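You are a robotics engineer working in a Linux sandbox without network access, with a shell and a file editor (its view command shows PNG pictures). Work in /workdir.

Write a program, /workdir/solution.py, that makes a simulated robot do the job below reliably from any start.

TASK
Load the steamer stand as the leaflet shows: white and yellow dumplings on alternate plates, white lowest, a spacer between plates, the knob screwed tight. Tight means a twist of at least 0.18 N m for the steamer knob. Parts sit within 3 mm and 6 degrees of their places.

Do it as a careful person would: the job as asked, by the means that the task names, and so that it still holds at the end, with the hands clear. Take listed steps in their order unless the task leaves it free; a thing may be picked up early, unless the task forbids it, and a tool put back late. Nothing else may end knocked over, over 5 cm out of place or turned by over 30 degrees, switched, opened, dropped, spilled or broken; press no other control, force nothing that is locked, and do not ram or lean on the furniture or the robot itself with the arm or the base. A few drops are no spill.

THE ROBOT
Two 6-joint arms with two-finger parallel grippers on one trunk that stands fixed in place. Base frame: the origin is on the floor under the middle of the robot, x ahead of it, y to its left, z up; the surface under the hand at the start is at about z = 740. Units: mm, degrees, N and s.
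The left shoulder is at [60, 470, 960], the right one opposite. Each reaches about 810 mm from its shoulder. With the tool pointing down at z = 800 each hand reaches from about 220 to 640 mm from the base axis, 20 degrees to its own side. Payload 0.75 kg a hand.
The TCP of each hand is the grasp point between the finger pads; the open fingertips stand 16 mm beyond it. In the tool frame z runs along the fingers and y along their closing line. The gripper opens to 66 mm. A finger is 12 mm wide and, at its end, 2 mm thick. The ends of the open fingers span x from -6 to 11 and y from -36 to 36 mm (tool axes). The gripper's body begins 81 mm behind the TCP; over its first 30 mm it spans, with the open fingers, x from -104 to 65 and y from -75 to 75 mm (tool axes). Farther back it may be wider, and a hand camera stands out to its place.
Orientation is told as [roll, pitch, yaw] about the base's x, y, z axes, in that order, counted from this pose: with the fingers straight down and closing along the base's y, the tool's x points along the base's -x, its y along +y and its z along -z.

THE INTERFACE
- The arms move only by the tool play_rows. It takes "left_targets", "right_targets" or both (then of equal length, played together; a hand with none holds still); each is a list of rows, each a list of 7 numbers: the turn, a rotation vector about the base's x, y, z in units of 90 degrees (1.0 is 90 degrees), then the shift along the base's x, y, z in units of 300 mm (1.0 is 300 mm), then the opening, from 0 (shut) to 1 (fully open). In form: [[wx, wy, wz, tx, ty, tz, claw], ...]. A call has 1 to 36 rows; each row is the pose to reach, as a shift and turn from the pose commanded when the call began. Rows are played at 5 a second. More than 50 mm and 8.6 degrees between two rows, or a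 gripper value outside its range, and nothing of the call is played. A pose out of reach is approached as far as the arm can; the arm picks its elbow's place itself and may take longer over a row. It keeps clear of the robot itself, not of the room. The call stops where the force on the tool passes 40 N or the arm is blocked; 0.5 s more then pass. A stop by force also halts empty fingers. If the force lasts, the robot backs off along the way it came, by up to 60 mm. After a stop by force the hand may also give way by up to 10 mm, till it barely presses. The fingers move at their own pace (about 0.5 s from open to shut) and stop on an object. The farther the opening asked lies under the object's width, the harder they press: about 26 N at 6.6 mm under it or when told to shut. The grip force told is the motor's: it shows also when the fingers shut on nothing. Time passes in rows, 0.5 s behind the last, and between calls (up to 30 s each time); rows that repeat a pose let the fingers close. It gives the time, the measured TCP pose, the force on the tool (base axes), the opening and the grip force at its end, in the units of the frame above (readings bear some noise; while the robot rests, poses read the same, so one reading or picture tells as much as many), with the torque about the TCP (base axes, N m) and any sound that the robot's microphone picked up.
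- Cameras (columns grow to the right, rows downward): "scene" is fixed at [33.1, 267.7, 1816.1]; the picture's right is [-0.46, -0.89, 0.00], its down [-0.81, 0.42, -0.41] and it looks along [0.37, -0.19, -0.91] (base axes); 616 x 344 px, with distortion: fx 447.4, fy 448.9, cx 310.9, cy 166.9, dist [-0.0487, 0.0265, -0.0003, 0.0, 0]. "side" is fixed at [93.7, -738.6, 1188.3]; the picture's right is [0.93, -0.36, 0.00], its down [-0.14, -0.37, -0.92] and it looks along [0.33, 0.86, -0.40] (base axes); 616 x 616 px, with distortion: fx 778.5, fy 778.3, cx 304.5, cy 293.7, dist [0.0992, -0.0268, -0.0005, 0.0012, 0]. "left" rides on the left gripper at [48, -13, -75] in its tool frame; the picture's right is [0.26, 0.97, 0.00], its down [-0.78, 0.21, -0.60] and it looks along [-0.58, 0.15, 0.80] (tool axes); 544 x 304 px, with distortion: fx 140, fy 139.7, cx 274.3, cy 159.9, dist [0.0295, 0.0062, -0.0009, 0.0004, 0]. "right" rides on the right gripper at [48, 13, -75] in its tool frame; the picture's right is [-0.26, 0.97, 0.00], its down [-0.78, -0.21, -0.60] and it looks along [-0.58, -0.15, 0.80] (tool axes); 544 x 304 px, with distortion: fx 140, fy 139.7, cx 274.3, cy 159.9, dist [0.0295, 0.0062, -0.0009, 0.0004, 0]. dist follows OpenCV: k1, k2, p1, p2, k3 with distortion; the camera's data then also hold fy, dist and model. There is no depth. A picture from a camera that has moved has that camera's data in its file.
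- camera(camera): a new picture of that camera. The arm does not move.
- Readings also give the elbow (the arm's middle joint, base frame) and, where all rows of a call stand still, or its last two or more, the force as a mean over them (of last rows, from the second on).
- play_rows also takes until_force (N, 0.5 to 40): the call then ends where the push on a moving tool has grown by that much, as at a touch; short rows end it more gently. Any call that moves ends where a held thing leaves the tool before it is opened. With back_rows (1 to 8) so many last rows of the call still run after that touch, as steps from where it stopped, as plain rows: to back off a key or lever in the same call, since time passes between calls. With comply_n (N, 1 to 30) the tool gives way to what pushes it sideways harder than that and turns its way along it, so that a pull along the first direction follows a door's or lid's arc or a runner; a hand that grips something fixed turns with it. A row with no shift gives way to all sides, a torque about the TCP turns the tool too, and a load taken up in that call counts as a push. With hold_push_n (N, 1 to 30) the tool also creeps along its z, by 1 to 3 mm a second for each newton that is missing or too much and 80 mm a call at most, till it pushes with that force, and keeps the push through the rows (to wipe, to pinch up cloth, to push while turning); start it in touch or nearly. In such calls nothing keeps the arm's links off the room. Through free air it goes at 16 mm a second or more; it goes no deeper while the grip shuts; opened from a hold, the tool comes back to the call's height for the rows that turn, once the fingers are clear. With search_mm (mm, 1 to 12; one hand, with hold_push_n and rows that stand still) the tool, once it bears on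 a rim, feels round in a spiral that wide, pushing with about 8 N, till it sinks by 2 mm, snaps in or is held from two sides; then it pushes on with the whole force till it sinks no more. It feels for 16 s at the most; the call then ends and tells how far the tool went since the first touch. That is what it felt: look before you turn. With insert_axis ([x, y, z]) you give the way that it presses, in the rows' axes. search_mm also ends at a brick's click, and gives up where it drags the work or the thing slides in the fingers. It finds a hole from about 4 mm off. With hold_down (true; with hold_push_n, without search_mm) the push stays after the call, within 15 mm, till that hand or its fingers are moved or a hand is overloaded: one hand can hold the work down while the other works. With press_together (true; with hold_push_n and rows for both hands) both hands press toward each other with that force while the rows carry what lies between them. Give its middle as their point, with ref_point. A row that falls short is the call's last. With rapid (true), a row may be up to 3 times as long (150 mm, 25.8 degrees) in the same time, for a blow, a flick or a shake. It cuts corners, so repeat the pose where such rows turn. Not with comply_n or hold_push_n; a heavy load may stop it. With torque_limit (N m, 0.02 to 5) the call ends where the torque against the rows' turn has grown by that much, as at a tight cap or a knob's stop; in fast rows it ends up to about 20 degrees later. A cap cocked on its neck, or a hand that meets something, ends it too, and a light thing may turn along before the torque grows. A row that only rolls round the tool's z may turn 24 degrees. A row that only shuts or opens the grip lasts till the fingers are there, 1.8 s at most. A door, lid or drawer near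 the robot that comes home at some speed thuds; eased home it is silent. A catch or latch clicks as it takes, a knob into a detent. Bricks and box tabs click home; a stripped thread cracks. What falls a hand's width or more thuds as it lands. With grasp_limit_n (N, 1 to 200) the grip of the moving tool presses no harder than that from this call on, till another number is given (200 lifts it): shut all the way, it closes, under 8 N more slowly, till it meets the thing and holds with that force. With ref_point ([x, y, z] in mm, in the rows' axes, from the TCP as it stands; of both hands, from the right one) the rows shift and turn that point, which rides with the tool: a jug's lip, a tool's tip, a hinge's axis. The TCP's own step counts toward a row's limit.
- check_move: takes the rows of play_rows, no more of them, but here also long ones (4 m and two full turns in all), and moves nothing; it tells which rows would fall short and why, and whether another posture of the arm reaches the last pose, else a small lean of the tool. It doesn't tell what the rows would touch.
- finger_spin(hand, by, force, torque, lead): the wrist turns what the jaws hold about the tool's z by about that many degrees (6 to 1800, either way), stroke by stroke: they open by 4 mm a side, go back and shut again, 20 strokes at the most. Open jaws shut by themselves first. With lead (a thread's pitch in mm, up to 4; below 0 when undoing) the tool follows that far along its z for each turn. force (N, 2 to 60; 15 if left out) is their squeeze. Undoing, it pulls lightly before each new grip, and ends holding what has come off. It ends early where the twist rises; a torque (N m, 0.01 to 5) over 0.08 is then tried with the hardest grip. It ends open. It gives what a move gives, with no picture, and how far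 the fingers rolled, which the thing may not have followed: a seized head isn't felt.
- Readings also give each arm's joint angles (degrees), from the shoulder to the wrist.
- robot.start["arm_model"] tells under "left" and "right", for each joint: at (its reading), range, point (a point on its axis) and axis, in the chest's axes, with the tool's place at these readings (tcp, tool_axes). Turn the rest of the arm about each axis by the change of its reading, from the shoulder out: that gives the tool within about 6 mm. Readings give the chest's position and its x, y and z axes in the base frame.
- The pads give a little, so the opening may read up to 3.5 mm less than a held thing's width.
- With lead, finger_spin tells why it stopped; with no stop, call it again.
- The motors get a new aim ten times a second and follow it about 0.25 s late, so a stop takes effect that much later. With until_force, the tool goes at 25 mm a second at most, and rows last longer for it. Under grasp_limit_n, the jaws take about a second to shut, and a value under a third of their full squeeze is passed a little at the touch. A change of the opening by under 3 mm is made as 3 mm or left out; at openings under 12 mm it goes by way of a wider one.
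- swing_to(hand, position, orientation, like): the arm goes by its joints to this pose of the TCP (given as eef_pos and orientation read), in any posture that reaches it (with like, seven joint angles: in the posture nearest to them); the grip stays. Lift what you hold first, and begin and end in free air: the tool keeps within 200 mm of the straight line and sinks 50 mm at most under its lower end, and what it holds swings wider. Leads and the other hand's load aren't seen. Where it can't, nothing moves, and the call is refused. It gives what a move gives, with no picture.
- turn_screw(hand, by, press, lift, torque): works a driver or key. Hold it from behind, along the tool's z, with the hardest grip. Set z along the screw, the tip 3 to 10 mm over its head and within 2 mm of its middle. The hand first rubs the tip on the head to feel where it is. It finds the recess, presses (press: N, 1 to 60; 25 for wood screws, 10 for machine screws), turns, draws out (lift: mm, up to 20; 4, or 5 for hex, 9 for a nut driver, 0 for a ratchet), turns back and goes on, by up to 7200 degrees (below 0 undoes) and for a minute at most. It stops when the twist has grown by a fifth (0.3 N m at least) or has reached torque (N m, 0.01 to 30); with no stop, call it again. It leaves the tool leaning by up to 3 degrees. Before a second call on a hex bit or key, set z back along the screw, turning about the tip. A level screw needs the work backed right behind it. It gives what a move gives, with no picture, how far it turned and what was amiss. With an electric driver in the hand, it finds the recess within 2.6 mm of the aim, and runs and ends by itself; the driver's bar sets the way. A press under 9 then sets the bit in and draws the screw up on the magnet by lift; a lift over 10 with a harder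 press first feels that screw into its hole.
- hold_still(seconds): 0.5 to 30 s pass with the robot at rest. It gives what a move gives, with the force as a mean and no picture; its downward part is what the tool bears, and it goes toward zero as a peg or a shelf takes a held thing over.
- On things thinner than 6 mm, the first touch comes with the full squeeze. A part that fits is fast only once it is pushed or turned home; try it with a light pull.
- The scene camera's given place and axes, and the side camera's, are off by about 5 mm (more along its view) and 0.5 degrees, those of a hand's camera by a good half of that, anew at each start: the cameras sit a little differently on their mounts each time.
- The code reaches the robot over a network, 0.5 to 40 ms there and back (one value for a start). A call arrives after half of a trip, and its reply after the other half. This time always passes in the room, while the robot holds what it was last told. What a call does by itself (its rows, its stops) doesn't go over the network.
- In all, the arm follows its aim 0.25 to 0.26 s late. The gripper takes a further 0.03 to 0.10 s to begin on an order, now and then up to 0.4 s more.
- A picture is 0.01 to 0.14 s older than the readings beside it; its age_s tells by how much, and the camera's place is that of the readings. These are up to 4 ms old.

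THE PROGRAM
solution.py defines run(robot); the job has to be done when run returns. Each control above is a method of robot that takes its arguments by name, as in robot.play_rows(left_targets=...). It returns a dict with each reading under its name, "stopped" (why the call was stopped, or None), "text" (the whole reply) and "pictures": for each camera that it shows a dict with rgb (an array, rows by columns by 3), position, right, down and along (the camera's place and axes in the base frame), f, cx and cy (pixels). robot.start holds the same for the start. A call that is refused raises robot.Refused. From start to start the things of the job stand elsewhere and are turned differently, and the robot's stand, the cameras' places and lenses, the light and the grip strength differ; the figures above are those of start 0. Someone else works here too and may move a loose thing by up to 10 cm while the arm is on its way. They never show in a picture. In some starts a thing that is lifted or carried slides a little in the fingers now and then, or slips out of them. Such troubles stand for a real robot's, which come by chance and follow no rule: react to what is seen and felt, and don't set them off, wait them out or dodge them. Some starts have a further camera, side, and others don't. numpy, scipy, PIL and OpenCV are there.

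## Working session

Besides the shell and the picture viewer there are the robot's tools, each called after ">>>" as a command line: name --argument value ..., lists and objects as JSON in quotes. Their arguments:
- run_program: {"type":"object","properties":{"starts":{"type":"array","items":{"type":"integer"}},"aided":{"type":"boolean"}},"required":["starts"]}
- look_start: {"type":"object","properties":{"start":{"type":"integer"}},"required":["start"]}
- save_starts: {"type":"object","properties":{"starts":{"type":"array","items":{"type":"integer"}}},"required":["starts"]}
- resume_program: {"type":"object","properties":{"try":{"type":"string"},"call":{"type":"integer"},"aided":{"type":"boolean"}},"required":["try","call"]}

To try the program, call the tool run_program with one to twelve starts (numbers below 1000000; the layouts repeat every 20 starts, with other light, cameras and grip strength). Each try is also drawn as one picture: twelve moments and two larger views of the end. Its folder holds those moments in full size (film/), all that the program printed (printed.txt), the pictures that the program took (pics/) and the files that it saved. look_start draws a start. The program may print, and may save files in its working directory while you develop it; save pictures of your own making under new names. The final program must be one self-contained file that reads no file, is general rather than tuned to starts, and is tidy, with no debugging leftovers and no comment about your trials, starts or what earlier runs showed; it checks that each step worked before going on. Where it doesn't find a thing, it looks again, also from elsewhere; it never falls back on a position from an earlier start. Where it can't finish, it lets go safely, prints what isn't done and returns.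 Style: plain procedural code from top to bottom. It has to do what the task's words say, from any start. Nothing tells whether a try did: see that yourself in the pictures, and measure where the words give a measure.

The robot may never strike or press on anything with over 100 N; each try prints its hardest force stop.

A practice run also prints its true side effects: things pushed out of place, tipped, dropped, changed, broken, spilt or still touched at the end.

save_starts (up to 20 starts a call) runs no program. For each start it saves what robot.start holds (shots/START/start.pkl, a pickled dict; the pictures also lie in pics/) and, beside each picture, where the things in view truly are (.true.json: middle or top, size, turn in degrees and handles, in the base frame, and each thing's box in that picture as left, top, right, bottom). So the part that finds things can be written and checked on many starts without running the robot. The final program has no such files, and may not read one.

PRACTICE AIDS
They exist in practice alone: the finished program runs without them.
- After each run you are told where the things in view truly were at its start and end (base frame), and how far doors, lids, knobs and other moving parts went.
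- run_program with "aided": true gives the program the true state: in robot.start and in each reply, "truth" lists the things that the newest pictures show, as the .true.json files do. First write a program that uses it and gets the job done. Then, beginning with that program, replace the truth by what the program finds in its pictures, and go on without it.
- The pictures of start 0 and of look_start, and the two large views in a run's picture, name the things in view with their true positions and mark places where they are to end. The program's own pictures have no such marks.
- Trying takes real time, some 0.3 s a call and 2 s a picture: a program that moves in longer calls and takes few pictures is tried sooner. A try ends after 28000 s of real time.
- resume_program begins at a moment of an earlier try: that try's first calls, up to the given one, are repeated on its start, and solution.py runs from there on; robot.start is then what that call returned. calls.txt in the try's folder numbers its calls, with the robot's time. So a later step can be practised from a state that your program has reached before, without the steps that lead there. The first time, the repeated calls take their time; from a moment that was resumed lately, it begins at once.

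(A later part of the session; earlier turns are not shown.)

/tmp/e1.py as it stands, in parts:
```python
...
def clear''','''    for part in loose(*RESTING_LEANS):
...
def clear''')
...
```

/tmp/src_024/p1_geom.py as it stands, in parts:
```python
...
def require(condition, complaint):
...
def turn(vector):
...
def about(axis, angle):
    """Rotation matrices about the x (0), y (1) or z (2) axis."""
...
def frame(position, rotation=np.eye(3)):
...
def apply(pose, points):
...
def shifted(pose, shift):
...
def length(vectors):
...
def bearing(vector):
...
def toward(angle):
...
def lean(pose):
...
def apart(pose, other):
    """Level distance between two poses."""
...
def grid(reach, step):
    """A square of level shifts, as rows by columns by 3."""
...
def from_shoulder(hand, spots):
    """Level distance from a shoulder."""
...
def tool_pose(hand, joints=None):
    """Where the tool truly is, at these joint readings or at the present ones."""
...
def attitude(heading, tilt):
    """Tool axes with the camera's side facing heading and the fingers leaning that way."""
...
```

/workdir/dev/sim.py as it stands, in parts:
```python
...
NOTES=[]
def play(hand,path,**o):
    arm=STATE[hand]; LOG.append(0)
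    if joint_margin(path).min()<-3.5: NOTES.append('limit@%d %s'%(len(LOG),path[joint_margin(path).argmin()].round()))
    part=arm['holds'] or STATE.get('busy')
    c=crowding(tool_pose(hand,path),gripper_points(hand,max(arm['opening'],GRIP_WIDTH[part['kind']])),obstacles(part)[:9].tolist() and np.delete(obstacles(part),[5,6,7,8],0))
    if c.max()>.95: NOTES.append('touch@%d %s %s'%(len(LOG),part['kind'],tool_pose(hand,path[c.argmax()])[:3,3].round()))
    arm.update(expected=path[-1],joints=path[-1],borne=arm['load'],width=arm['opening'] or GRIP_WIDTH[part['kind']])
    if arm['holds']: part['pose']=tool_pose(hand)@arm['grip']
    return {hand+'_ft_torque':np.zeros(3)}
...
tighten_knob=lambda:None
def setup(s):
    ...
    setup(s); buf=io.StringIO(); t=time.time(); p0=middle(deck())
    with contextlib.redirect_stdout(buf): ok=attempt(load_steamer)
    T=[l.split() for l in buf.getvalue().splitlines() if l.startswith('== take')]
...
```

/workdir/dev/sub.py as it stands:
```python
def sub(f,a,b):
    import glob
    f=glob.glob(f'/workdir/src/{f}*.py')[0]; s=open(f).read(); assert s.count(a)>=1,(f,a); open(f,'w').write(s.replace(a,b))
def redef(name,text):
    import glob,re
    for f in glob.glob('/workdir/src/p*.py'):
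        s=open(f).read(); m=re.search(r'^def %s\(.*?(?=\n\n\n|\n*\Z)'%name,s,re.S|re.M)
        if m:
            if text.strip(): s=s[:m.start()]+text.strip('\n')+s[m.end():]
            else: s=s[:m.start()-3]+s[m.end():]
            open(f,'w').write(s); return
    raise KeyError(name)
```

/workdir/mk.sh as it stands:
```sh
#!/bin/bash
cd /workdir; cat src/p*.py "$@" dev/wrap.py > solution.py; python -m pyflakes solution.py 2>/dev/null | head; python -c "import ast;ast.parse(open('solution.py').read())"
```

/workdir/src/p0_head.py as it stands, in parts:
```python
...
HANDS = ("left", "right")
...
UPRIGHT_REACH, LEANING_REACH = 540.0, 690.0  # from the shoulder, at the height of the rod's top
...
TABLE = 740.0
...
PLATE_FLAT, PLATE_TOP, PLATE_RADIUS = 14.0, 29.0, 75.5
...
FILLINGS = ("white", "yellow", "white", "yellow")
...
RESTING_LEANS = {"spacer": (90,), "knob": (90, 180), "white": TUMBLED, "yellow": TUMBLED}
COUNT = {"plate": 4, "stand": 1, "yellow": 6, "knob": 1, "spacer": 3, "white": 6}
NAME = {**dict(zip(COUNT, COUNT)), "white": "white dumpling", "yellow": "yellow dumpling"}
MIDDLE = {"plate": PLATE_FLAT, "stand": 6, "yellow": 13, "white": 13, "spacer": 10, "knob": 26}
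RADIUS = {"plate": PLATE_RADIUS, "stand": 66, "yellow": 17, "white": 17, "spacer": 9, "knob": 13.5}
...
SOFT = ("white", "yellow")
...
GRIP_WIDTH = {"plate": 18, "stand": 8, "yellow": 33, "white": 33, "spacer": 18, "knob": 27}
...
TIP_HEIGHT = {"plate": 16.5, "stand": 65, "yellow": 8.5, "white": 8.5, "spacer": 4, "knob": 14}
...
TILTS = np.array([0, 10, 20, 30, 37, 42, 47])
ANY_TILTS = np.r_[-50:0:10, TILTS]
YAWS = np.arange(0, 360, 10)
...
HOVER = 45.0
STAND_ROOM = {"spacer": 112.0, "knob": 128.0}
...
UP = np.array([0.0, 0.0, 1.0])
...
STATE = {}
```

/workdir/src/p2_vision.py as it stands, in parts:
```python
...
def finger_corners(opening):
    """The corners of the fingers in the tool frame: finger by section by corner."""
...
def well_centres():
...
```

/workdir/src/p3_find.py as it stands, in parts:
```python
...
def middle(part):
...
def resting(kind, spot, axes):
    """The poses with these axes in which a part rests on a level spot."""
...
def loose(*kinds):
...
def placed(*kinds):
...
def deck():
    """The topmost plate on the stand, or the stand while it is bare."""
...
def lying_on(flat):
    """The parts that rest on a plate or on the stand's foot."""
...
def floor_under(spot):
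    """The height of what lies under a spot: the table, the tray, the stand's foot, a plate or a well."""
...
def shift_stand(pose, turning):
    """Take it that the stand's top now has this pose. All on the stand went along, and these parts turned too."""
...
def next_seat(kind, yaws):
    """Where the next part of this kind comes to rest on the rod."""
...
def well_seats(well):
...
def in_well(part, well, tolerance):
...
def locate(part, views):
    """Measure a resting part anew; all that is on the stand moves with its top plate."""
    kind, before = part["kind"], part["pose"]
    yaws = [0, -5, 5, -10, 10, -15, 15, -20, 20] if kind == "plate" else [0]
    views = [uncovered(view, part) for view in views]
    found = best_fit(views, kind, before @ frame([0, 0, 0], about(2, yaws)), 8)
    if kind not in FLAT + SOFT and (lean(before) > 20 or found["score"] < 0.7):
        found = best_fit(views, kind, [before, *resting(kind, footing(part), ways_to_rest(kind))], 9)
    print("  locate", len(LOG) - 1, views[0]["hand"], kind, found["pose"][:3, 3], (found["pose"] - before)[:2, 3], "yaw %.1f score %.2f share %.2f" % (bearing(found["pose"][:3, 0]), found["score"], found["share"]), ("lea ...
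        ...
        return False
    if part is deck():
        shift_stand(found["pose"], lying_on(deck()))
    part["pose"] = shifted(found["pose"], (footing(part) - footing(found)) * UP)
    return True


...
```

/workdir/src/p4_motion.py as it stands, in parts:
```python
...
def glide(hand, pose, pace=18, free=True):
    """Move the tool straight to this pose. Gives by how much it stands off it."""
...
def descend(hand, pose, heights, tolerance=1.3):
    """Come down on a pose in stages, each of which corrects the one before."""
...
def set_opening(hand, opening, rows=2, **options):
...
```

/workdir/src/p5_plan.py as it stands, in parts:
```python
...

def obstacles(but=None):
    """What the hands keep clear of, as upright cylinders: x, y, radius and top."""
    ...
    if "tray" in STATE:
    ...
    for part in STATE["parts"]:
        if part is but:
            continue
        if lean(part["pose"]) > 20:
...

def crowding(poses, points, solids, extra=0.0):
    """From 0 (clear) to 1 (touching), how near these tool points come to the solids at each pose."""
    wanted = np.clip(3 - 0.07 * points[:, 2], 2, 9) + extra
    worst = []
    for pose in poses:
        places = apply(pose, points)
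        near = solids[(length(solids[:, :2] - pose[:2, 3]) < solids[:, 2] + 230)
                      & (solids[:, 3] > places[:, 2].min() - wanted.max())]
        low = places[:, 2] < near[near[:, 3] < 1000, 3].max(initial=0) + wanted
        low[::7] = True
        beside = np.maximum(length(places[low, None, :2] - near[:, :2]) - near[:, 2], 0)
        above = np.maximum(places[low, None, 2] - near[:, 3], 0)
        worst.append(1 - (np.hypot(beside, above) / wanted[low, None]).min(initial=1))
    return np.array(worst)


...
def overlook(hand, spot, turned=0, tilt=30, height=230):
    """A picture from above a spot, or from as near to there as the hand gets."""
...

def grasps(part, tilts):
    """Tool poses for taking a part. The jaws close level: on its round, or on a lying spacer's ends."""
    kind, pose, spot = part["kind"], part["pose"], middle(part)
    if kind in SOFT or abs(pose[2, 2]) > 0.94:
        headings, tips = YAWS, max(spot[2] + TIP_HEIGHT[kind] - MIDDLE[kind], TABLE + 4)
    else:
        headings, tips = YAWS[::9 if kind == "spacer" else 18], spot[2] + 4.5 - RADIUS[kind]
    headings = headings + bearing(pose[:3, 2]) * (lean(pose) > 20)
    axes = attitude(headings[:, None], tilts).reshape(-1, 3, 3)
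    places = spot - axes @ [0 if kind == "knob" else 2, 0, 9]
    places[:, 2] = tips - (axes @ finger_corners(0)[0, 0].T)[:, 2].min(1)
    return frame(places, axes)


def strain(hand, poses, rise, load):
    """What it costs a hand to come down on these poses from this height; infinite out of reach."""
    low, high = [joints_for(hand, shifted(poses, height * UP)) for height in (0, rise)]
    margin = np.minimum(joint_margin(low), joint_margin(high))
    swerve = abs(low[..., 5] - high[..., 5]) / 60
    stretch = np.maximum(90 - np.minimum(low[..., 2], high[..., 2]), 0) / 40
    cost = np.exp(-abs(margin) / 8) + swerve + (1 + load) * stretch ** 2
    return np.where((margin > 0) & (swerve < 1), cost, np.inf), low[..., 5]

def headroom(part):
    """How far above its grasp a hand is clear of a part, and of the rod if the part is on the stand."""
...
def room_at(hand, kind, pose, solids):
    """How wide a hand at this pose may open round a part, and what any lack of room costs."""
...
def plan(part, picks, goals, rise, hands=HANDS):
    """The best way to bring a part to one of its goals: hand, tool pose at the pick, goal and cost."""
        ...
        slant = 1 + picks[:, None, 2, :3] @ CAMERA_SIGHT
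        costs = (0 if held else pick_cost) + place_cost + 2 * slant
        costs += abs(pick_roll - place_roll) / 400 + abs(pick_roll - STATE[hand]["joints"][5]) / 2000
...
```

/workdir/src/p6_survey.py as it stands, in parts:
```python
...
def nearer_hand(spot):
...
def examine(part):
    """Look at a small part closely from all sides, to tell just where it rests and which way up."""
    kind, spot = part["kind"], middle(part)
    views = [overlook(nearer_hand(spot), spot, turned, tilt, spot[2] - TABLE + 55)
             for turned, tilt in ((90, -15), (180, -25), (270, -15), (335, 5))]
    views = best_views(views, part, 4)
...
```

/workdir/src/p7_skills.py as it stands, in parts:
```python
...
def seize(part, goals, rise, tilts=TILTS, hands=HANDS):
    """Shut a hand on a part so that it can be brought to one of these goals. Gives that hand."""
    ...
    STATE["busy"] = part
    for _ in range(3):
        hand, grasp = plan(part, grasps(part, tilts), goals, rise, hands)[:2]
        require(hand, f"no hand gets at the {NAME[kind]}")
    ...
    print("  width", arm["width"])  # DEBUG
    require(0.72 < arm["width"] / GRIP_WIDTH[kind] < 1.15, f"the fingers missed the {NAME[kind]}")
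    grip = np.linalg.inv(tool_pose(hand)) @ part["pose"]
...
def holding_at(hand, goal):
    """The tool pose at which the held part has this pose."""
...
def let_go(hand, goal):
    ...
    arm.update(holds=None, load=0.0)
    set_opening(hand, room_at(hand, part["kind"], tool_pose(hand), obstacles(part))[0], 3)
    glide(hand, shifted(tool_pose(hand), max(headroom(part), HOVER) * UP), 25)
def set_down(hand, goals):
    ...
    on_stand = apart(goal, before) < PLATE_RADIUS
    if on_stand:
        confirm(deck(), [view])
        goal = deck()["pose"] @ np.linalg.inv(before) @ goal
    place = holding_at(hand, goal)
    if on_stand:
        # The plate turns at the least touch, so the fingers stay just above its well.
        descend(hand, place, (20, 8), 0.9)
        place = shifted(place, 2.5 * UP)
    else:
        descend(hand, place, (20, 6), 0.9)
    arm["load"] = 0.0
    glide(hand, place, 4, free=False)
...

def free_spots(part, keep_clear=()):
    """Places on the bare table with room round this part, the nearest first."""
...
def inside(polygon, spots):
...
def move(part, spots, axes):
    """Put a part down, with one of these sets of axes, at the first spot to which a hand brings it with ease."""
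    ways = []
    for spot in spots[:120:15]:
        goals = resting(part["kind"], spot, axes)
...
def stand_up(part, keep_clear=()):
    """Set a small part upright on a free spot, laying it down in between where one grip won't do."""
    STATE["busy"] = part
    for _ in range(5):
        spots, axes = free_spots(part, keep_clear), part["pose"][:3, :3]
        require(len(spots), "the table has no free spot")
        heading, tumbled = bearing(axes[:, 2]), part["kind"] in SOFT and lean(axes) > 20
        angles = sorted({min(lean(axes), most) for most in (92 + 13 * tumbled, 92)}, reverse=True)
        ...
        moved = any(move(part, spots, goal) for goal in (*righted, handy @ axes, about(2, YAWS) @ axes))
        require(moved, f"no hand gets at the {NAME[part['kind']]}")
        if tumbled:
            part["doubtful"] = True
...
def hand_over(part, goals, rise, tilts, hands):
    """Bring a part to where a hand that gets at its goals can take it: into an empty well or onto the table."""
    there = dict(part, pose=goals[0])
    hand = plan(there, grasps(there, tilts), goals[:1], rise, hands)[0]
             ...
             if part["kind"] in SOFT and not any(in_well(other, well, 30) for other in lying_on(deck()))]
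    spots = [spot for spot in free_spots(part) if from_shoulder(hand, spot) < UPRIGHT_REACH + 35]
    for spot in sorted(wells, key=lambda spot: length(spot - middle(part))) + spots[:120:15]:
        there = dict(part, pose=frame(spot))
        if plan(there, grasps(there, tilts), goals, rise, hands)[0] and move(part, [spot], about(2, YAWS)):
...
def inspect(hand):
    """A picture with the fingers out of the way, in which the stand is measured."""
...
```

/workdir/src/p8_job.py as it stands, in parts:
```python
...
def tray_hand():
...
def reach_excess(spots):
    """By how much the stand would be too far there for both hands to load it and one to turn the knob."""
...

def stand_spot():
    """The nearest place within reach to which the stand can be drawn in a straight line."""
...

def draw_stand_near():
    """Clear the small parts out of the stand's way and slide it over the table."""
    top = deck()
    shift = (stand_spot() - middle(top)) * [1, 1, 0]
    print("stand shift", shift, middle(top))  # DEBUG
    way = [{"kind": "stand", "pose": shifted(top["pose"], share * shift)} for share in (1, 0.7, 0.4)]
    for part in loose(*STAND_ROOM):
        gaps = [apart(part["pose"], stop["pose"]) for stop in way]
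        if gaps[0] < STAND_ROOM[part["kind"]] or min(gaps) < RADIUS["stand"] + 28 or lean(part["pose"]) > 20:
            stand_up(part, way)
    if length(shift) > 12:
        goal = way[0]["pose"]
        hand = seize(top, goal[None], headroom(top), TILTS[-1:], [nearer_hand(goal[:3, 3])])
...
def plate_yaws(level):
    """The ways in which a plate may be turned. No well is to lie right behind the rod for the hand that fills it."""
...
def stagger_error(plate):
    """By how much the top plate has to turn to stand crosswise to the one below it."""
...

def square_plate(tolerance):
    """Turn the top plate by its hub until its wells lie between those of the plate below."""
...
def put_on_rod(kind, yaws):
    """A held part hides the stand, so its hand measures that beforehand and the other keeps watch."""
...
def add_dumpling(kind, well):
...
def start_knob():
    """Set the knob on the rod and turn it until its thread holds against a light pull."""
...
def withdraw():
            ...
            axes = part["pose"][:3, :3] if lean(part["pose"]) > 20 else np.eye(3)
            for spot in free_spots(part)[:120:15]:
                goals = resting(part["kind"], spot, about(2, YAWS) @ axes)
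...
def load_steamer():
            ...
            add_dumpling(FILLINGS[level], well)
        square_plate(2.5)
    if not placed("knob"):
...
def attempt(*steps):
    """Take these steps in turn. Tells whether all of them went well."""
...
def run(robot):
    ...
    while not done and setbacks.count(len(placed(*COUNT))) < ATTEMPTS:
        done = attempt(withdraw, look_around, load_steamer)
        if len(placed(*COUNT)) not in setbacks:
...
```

```bash
cd /workdir && cat > /tmp/e3.py <<'E'
import sys; sys.path.insert(0,'dev')
from sub import *
sub('p7','''    if on_stand:
        # The plate turns at the least touch, so the fingers stay just above its well.
        descend(hand, place, (20, 8), 0.9)
        place = shifted(place, 2.5 * UP)
    else:
        descend(hand, place, (20, 6), 0.9)
''','''    descend(hand, place, (20, 6), 0.9)
''')
sub('p7','''    set_opening(hand, room_at(hand, part["kind"], tool_pose(hand), obstacles(part))[0], 3)''','''    opening = room_at(hand, part["kind"], tool_pose(hand), obstacles(part))[0]
    # A plate turns at the least touch, so the fingers must not open as far as the wall of its well.
    set_opening(hand, GRIP_WIDTH[part["kind"]] + 3 if part["kind"] in SOFT else opening, 3)''')
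sub('p3','''    if part is deck():
        shift_stand(found["pose"], lying_on(deck()))
''','''    if kind == "spacer" and found["pose"][:3, 2] @ before[:3, 2] < -0.5:
        found["pose"] = found["pose"] @ frame(2 * MIDDLE[kind] * UP, about(0, 180))
    if part is deck():
        shift_stand(found["pose"], lying_on(deck()))
''')
redef('free_spots','''
def free_spots(part, keep_clear=(), hands=HANDS):
    """Some places on the bare table with room round this part, the nearest and handiest first."""
    spots = (np.r_[middle(part)[:2], TABLE] + grid(400, 10)).reshape(-1, 3)
    radius = RADIUS[part["kind"]]
    room = np.minimum(-inside(STATE["tray"], spots), inside(STATE["table"], spots) + 15) - radius
    for other in [*STATE["parts"], *keep_clear]:
        if other is not part:
            extent = PLATE_RADIUS + 25 if other["kind"] == "stand" else RADIUS[other["kind"]]
            room = np.minimum(room, length((spots - middle(other))[:, :2]) - radius - extent)
    reaches = [from_shoulder(hand, spots) for hand in hands]
    if len(hands) == 1 or lean(part["pose"]) > 20:
        too_far = np.min(reaches, axis=0) - UPRIGHT_REACH + 20
    else:
        too_far = np.max(reaches, axis=0) - LEANING_REACH + 50
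    costs = length(spots - middle(part)) + 12 * np.maximum(35 - room, 0) + 2 * np.maximum(too_far, 0)
    for pose in STATE["failed"]:
        costs += 100 * (apart(frame(spots), pose) < 40)
    spots, chosen = spots[room > 12][np.argsort(costs[room > 12])], []
    require(len(spots), "the table has no free spot")
    while len(spots) and len(chosen) < 8:
        chosen.append(spots[0])
        spots = spots[length(spots - spots[0]) > 20 + 8 * len(chosen)]
    return chosen
''')
sub('p7','for spot in spots[:120:15]:','for spot in spots:')
sub('p7','''        require(len(spots), "the table has no free spot")
        heading''','''        heading''')
sub('p7','''    spots = [spot for spot in free_spots(part) if from_shoulder(hand, spot) < UPRIGHT_REACH + 35]
    for spot in sorted(wells, key=lambda spot: length(spot - middle(part))) + spots[:120:15]:''','''    for spot in sorted(wells, key=lambda spot: length(spot - middle(part))) + free_spots(part, hands=[hand]):''')
sub('p8','free_spots(part)[:120:15]','free_spots(part)')
sub('p7','''        require(moved, f"no hand gets at the {NAME[part['kind']]}")
        if tumbled:''','''        if not moved:
            make_room(part)
            continue
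        if tumbled:''')
redef('stand_spot','''
def stand_spot(shunned=None):
    """The nearest place within reach, and away from a shunned part, to which the stand can be drawn."""
    start = np.r_[middle(deck())[:2], TABLE]
    spots = start + grid(250, 5).reshape(-1, 3)
    excess = [reach_excess(spots) / (20 if shunned else 1), RADIUS["stand"] - inside(STATE["table"], spots)]
    for places, radius in ((spots, PLATE_RADIUS + 8), ((spots + start) / 2, RADIUS["stand"])):
        excess.append(radius + inside(STATE["tray"], places))
        excess += [radius + PLATE_RADIUS + 7 - apart(frame(places), plate["pose"]) for plate in loose("plate")]
    costs = length(spots - start) + 30 * np.maximum(excess, 0).sum(0)
    costs += 2 * np.maximum(from_shoulder(tray_hand(), spots) - UPRIGHT_REACH - 15, 0)
    for part in loose(*STAND_ROOM):
        costs += 60 * (apart(frame(spots), part["pose"]) < STAND_ROOM[part["kind"]])
    if shunned:
        gained = apart(frame(spots), shunned["pose"]) - apart(frame(start), shunned["pose"])
        costs += 10 * np.maximum(40 - gained, 0) + 1000 * ((spots - start) @ (middle(shunned) - start) > 0)
        for part in loose(*RESTING_LEANS):
            costs += 30 * np.maximum(PLATE_RADIUS + 20 - apart(frame(spots), part["pose"]), 0)
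    return spots[costs.argmin()]


def slide_stand(spot):
    top = deck()
    goal = shifted(top["pose"], (spot - middle(top)) * [1, 1, 0])
    print("stand shift", middle(top), spot)  # DEBUG
    hand = seize(top, goal[None], headroom(top), TILTS[-1:], [nearer_hand(spot)])
    glide(hand, holding_at(hand, goal), 8, free=False)
    shift_stand(goal, lying_on(top))
    let_go(hand, goal)
    inspect(hand)


def make_room(part):
    """Slide the stand away from a part that no hand gets at beside it."""
    spot = stand_spot(part)
    beside = 60 < apart(part["pose"], deck()["pose"]) < 160 and middle(part)[2] < TABLE + 30
    require(beside and apart(frame(spot), deck()["pose"]) > 8, f"no hand gets at the {NAME[part['kind']]}")
    slide_stand(spot)
''')
redef('draw_stand_near','''
def draw_stand_near():
    """Clear the small parts out of the stand's way and slide it over the table."""
    spot, start = stand_spot(), middle(deck())
    way = [{"kind": "stand", "pose": frame(start + share * (spot - start))} for share in (1, 0.7, 0.4)]
    for part in loose(*STAND_ROOM):
        gaps = [apart(part["pose"], stop["pose"]) for stop in way]
        if gaps[0] < STAND_ROOM[part["kind"]] or min(gaps) < RADIUS["stand"] + 28 or lean(part["pose"]) > 20:
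            stand_up(part, way)
    if apart(frame(spot), deck()["pose"]) > 12:
        slide_stand(spot)
''')
redef('load_steamer','''
def tidy_up():
    """Set aside the small parts that have strayed onto a plate or too near to the stand."""
    for flat in [deck(), *loose("plate")]:
        for part in sorted(lying_on(flat), key=lambda part: -middle(part)[2]):
            seated = part["kind"] in SOFT and any(in_well(part, well, 9) for well in well_centres())
            if not part["placed"] and not seated:
                stand_up(part)
    for part in loose(*STAND_ROOM) if placed("plate") else ():
        if apart(part["pose"], deck()["pose"]) < STAND_ROOM[part["kind"]] - 12:
            stand_up(part)


def load_steamer():
    """Do what is still to be done, in the leaflet's order."""
    if not placed("plate") or reach_excess(middle(deck())) > 25:
        draw_stand_near()
    for level in range(max(len(placed("plate")) - 1, 0), len(FILLINGS)):
        if len(placed("plate")) == level:
            put_on_rod("plate", plate_yaws(level))
        if len(placed(*SOFT)) == 3 * level:
            square_plate(2.5)
        if len(placed("spacer")) == level < COUNT["spacer"]:
            put_on_rod("spacer", YAWS)
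        for well in sorted(well_centres(), key=lambda well: -from_shoulder(tray_hand(), apply(deck()["pose"], well))):
            add_dumpling(FILLINGS[level], well)
        square_plate(2.5)
    if not placed("knob"):
        start_knob()
    tighten_knob()
''')
sub('p8','square_plate(2.5)','square_plate()'); sub('p8','def square_plate(tolerance)','def square_plate()')
sub('p8','''    for _ in range(3):
        if abs(stagger_error(plate)) < tolerance:''','''    for _ in range(5):
        if abs(stagger_error(plate)) < 2.5:''')
sub('p8','attempt(withdraw, look_around, load_steamer)','attempt(withdraw, look_around, tidy_up, load_steamer)')
E
python /tmp/e3.py; ./mk.sh; cat > dev/sim2.py <<'E'
"""dry run with a stray part at a random place"""
__name__='x'
exec(open('dev/sim.py').read())
examine=lambda p:None
class Stop(Exception): pass
for seed in map(int,sys.argv[1:]):
    rng=np.random.default_rng(seed); s=int(rng.integers(20)); setup(s); buf=io.StringIO(); t=time.time()
    with contextlib.redirect_stdout(buf):
        draw_stand_near(); n=int(rng.integers(1,4))
        for k in range(n):
            p=loose('plate')[0]; p['pose']=next_seat('plate',plate_yaws(k))[0]; p['placed']=True
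            if k<n-1:
                p=loose('spacer')[0]; p['pose']=next_seat('spacer',0); p['placed']=True
                for w in well_centres(): p=loose(FILLINGS[k])[0]; p['pose']=well_seats(w)[0]; p['placed']=True
    kind=str(rng.choice(['spacer','spacer','yellow','knob'])); p=loose(kind)[0]; l=rng.choice({'spacer':[0,90,90],'yellow':[0,133,133,91],'knob':[90,180]}[kind])
    while True:
        r=rng.uniform(0,1)**2*150+{'spacer':76,'yellow':90,'knob':88}[kind]; a=rng.uniform(0,360); spot=np.r_[middle(deck())[:2],TABLE]+r*toward(a)
        if inside(STATE['table'],[spot])[0]>-10 and abs(inside(STATE['tray'],[spot])[0]-6)>RADIUS[kind]+3 and all(apart(frame(spot),q['pose'])>RADIUS[kind]+RADIUS[q['kind']] for q in loose('plate',*RESTING_LEANS) if q is not p): break
    spot[2]=floor_under(spot); p['pose']=resting(kind,spot,about(2,rng.uniform(0,360))@about(1,l)); buf=io.StringIO(); NOTES.clear()
    with contextlib.redirect_stdout(buf): ok=attempt(lambda:stand_up(p))
    T=[l.split() for l in buf.getvalue().splitlines() if l.startswith('== take')]
    print(seed,'lay',s,'n',n,kind,l,'r%d a%d'%(r,a),ok,' '.join((l[2][:2].upper() if l[4]=='left' else l[2][:2])+l[-1] for l in T),'t%d'%(time.time()-t),[x for x in NOTES if 'limit' in x][:1],[l for l in buf.getvalue().splitlines() if l.startswith('Mis')],flush=True)
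E
timeout 550 python dev/sim2.py $(seq 0 19) > /tmp/o1.txt 2>&1 & timeout 550 python dev/sim2.py $(seq 20 39) 2>&1 | cut -c1-200; wait; cut -c1-200 /tmp/o1.txt
```

```text
20 lay 17 n 1 spacer 90 r101 a25 True SP-30 SP37 t6 [] []
21 lay 6 n 3 spacer 90 r151 a32 False  t1 [] ['Mishap: no hand gets at the spacer.']
22 lay 15 n 2 yellow 0 r91 a235 True ye37 t17 [] []
23 lay 0 n 3 spacer 90 r78 a40 False PL47 PL47 t18 [] ['Mishap: no hand gets at the spacer.']
24 lay 7 n 1 knob 90 r135 a205 True kn37 t2 [] []
25 lay 10 n 1 knob 90 r95 a132 True PL47 KN10 KN47 t4 [] []
26 lay 17 n 2 yellow 0 r90 a256 True ye-30 t9 [] []
0 lay 17 n 2 yellow 133 r90 a5 False pl47 t38 [] ['Mishap: no hand gets at the yellow dumpling.']
1 lay 9 n 2 knob 180 r91 a341 True pl47 kn0 kn42 kn0 kn30 t66 [] []
2 lay 16 n 1 spacer 0 r175 a33 True SP30 t1 [] []
3 lay 16 n 1 spacer 0 r172 a209 True sp30 t24 [] []
4 lay 14 n 3 knob 180 r143 a135 False KN0 KN10 KN10 KN10 KN10 t39 [] ['Mishap: the knob could not be set upright.']
5 lay 13 n 3 spacer 90 r115 a102 True SP-10 SP37 t12 [] []
6 lay 8 n 2 yellow 133 r110 a134 True YE20 YE47 YE20 t6 [] []
7 lay 18 n 2 yellow 91 r180 a81 True YE37 t1 [] []
8 lay 14 n 1 spacer 90 r91 a283 True sp37 t24 [] []
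9 lay 8 n 3 knob 90 r164 a329 False pl47 t2 [] ['Mishap: no hand gets at the knob.']
10 lay 15 n 3 spacer 0 r178 a53 True SP30 t1 [] []
11 lay 2 n 1 knob 90 r142 a10 False kn37 kn37 kn30 kn30 kn30 t5 [] ['Mishap: the knob could not be set upright.']
12 lay 12 n 1 knob 180 r93 a64 False KN42 KN20 KN20 KN20 KN20 t4 [] ['Mishap: the knob could not be set upright.']
13 lay 17 n 3 knob 180 r186 a94 True KN42 KN30 t4 [] []
14 lay 3 n 3 yellow 133 r164 a309 True ye47 ye30 t7 [] []
15 lay 18 n 3 yellow 91 r107 a16 False pl47 t29 [] ['Mishap: no hand gets at the yellow dumpling.']
16 lay 10 n 2 knob 90 r89 a125 False pl47 t7 [] ['Mishap: no hand gets at the knob.']
17 lay 14 n 3 spacer 0 r122 a132 True SP20 t0 [] []
18 lay 17 n 2 spacer 90 r87 a29 False pl47 t11 [] ['Mishap: no hand gets at the spacer.']
19 lay 11 n 2 spacer 90 r87 a21 False pl47 pl47 t4 [] ['Mishap: no hand gets at the spacer.']
```

```bash
cd /workdir && cat > /tmp/e4.py <<'E'
import sys; sys.path.insert(0,'dev')
from sub import *
redef('grasps','''
def grasps(part, tilts):
    """Tool poses for taking a part with the jaws closing level."""
    kind, pose, spot = part["kind"], part["pose"], middle(part)
    if kind in SOFT or abs(pose[2, 2]) > 0.94:
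        tips = max(spot[2] + TIP_HEIGHT[kind] - MIDDLE[kind], TABLE + 4)
    else:
        tips = spot[2] + 4.5 - RADIUS[kind]
    headings = YAWS + bearing(pose[:3, 2]) * (lean(pose) > 20)
    axes = attitude(headings[:, None], tilts).reshape(-1, 3, 3)
    places = spot - axes @ [0 if kind == "knob" else 2, 0, 9]
    places[:, 2] = tips - (axes @ finger_corners(0)[0, 0].T)[:, 2].min(1)
    return frame(places, axes)


def skew(part, picks):
    """What it costs if the jaws close neither square across a part's axis nor on a spacer's ends."""
    along = np.minimum(abs(picks[..., :3, 1] @ part["pose"][:3, 2]), 1)
    if part["kind"] == "knob":
        return np.where(along < 0.55, 10 * along, np.inf)
    return 10 * along * np.sqrt(1 - along ** 2) * (part["kind"] == "spacer")
''')
sub('p5','costs = (0 if held else pick_cost) + place_cost','costs = (0 if held else pick_cost + skew(part, picks[:, None])) + place_cost')
sub('p7','''    require(0.72 < arm["width"] / GRIP_WIDTH[kind] < 1.15, f''','''    require(0.72 < arm["width"] / GRIP_WIDTH[kind] < 1.15 + 0.1 * skew(part, grasp), f''')
redef('stand_up','''
def rightings(part):
    """Sets of axes toward upright to which one grip may turn a part, the widest turn first."""
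    axes = part["pose"][:3, :3]
    angles = {min(lean(axes), most) for most in (92, 105 if part["kind"] in SOFT else 92)}
    return [about(2, YAWS) @ turn(angle * toward(bearing(axes[:, 2]) - 90)) @ axes for angle in sorted(angles)[::-1]]


def lay_handy(part, keep_clear):
    """Lay a fallen part down elsewhere, turned so that it can be righted from there."""
    for hand in sorted(HANDS, key=lambda hand: from_shoulder(hand, middle(part))):
        for spot in free_spots(part, keep_clear, [hand])[:5]:
            poses = resting(part["kind"], spot, about(2, YAWS[::2]) @ part["pose"][:3, :3])
            if plan(part, grasps(part, ANY_TILTS), poses, HOVER)[0]:
                costs = np.array([plan(there, grasps(there, ANY_TILTS), resting(part["kind"], spot, rightings(part)[-1]),
                                       HOVER, [hand])[3] for there in (supposed(part, pose) for pose in poses)])
                if costs.min() < 7 and move(part, [spot], poses[costs < costs.min() + 0.7, :3, :3]):
                    return True
    return False


def stand_up(part, keep_clear=()):
    """Set a small part upright on a free spot, laying it down in between where one grip won't do."""
    for _ in range(6):
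        STATE["busy"] = part
        spots, axes = free_spots(part, keep_clear), part["pose"][:3, :3]
        if (any(move(part, spots, goal) for goal in rightings(part))
                or lean(axes) > 20 and (lay_handy(part, keep_clear) or move(part, spots, about(2, YAWS) @ axes))):
            if part["kind"] in SOFT and lean(axes) > 20:
                examine(part)
            if lean(part["pose"]) < 20:
                return
        else:
            make_room(part)
    raise RuntimeError(f"the {NAME[part['kind']]} could not be set upright")
''')
sub('p6','''    kind, spot = part["kind"], middle(part)
    views = [overlook(nearer''','''    kind, spot = part["kind"], middle(part)
    part["doubtful"] = True
    views = [overlook(nearer''')
sub('p5','def obstacles(','''def supposed(part, pose):
    """A part as it would be at another pose."""
    return dict(part, pose=pose, real=part)


def obstacles(''')
sub('p5','''        if part is but:
            continue''','''        if but and part is but.get("real", but):
            continue''')
sub('p7','there = dict(part, pose=goals[0])','there = supposed(part, goals[0])')
sub('p7','there = dict(part, pose=frame(spot))','there = supposed(part, frame(spot))')
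redef('crowding','''
def crowding(poses, points, solids, extra=0.0):
    """From 0 (clear) to 1 (touching), how near these tool points come to the solids at each pose."""
    wanted = np.clip(3 - 0.07 * points[:, 2], 2, 9) + extra
    worst = []
    for pose in poses:
        places = apply(pose, points)
        near = solids[(length(solids[:, :2] - pose[:2, 3]) < solids[:, 2] + 230)
                      & (solids[:, 3] > (places[:, 2] - wanted).min())]
        i, j = np.nonzero((places[:, 2] - wanted)[:, None] < near[:, 3])
        beside = np.maximum(np.hypot(places[i, 0] - near[j, 0], places[i, 1] - near[j, 1]) - near[j, 2], 0)
        above = np.maximum(places[i, 2] - near[j, 3], 0)
        worst.append(1 - (np.hypot(beside, above) / wanted[i]).min(initial=1))
    return np.array(worst)
''')
sub('p5','''        near = solids[(length(solids[:, :2] - pose[:2, 3]) < solids[:, 2] + 230)
''','''        nearest = np.clip(solids[:, :2], places.min(0)[:2], places.max(0)[:2])
        near = solids[(length(solids[:, :2] - nearest) < solids[:, 2] + wanted.max())
''')
E
python /tmp/e4.py; ./mk.sh
timeout 560 python dev/sim2.py 4 9 11 12 16 18 19 21 23 0 15 > /tmp/o1.txt 2>&1 & timeout 560 python dev/sim2.py $(seq 28 50) 2>&1 | cut -c1-200; wait; cut -c1-200 /tmp/o1.txt
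```

```text
28 lay 13 n 3 spacer 90 r163 a11 True pl47 sp-40 SP37 t10 [] []
29 lay 18 n 1 yellow 133 r130 a95 True YE37 YE0 t1 [] []
30 lay 2 n 1 knob 90 r89 a213 True kn-20 kn30 t2 [] []
31 lay 10 n 3 spacer 0 r144 a14 True SP42 t1 [] []
32 lay 17 n 1 knob 180 r109 a116 True KN20 KN42 KN30 t2 [] []
33 lay 17 n 2 spacer 90 r199 a91 True SP37 t2 [] []
34 lay 1 n 1 spacer 90 r84 a234 True sp-20 SP47 t24 [] []
35 lay 2 n 2 knob 90 r89 a0 False pl47 PL47 t8 [] ['Mishap: no hand gets at the knob.']
36 lay 7 n 1 spacer 90 r85 a51 True pl47 SP37 t6 [] []
37 lay 3 n 3 yellow 133 r105 a162 True ye-10 ye47 ye10 t5 [] []
38 lay 4 n 2 spacer 0 r153 a228 True sp20 t0 [] []
39 lay 19 n 2 spacer 90 r78 a110 False pl47 pl47 t39 [] ['Mishap: no hand gets at the spacer.']
40 lay 11 n 3 spacer 90 r209 a21 False  t1 [] ['Mishap: no hand gets at the spacer.']
41 lay 13 n 3 knob 180 r90 a297 True kn37 KN30 t2 [] []
42 lay 1 n 3 yellow 133 r200 a251 True ye37 YE20 t2 [] []
43 lay 10 n 2 spacer 0 r76 a302 False PL47 PL47 PL47 t13 [] ['Mishap: no hand gets at the spacer.']
44 lay 13 n 1 knob 90 r112 a348 True kn-10 kn37 t4 [] []
45 lay 18 n 2 yellow 133 r129 a280 True ye10 ye47 ye30 t6 [] []
46 lay 10 n 3 spacer 0 r87 a223 True sp-30 t4 [] []
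47 lay 1 n 3 yellow 91 r122 a37 True YE47 YE37 t2 [] []
48 lay 2 n 2 spacer 90 r115 a250 True sp42 t2 [] []
49 lay 0 n 2 knob 180 r152 a4 True KN20 KN42 KN0 KN30 t4 [] []
50 lay 15 n 3 yellow 91 r135 a350 True ye42 ye-30 YE37 t19 [] []
4 lay 14 n 3 knob 180 r143 a135 True KN10 KN47 KN0 KN37 t2 [] []
9 lay 8 n 3 knob 90 r164 a329 False pl47 t4 [] ['Mishap: no hand gets at the knob.']
11 lay 2 n 1 knob 90 r142 a10 True kn-40 KN30 t4 [] []
12 lay 12 n 1 knob 180 r93 a64 True KN42 KN47 kn37 t1 [] []
16 lay 10 n 2 knob 90 r89 a125 False pl47 t9 [] ['Mishap: no hand gets at the knob.']
18 lay 17 n 2 spacer 90 r87 a29 False pl47 t11 [] ['Mishap: no hand gets at the spacer.']
19 lay 11 n 2 spacer 90 r87 a21 False pl47 pl47 t13 [] ['Mishap: no hand gets at the spacer.']
21 lay 6 n 3 spacer 90 r151 a32 True SP47 SP37 t5 [] []
23 lay 0 n 3 spacer 90 r78 a40 False PL47 PL47 t48 [] ['Mishap: no hand gets at the spacer.']
0 lay 17 n 2 yellow 133 r90 a5 False pl47 t9 [] ['Mishap: no hand gets at the yellow dumpling.']
15 lay 18 n 3 yellow 91 r107 a16 False pl47 t8 [] ['Mishap: no hand gets at the yellow dumpling.']
```

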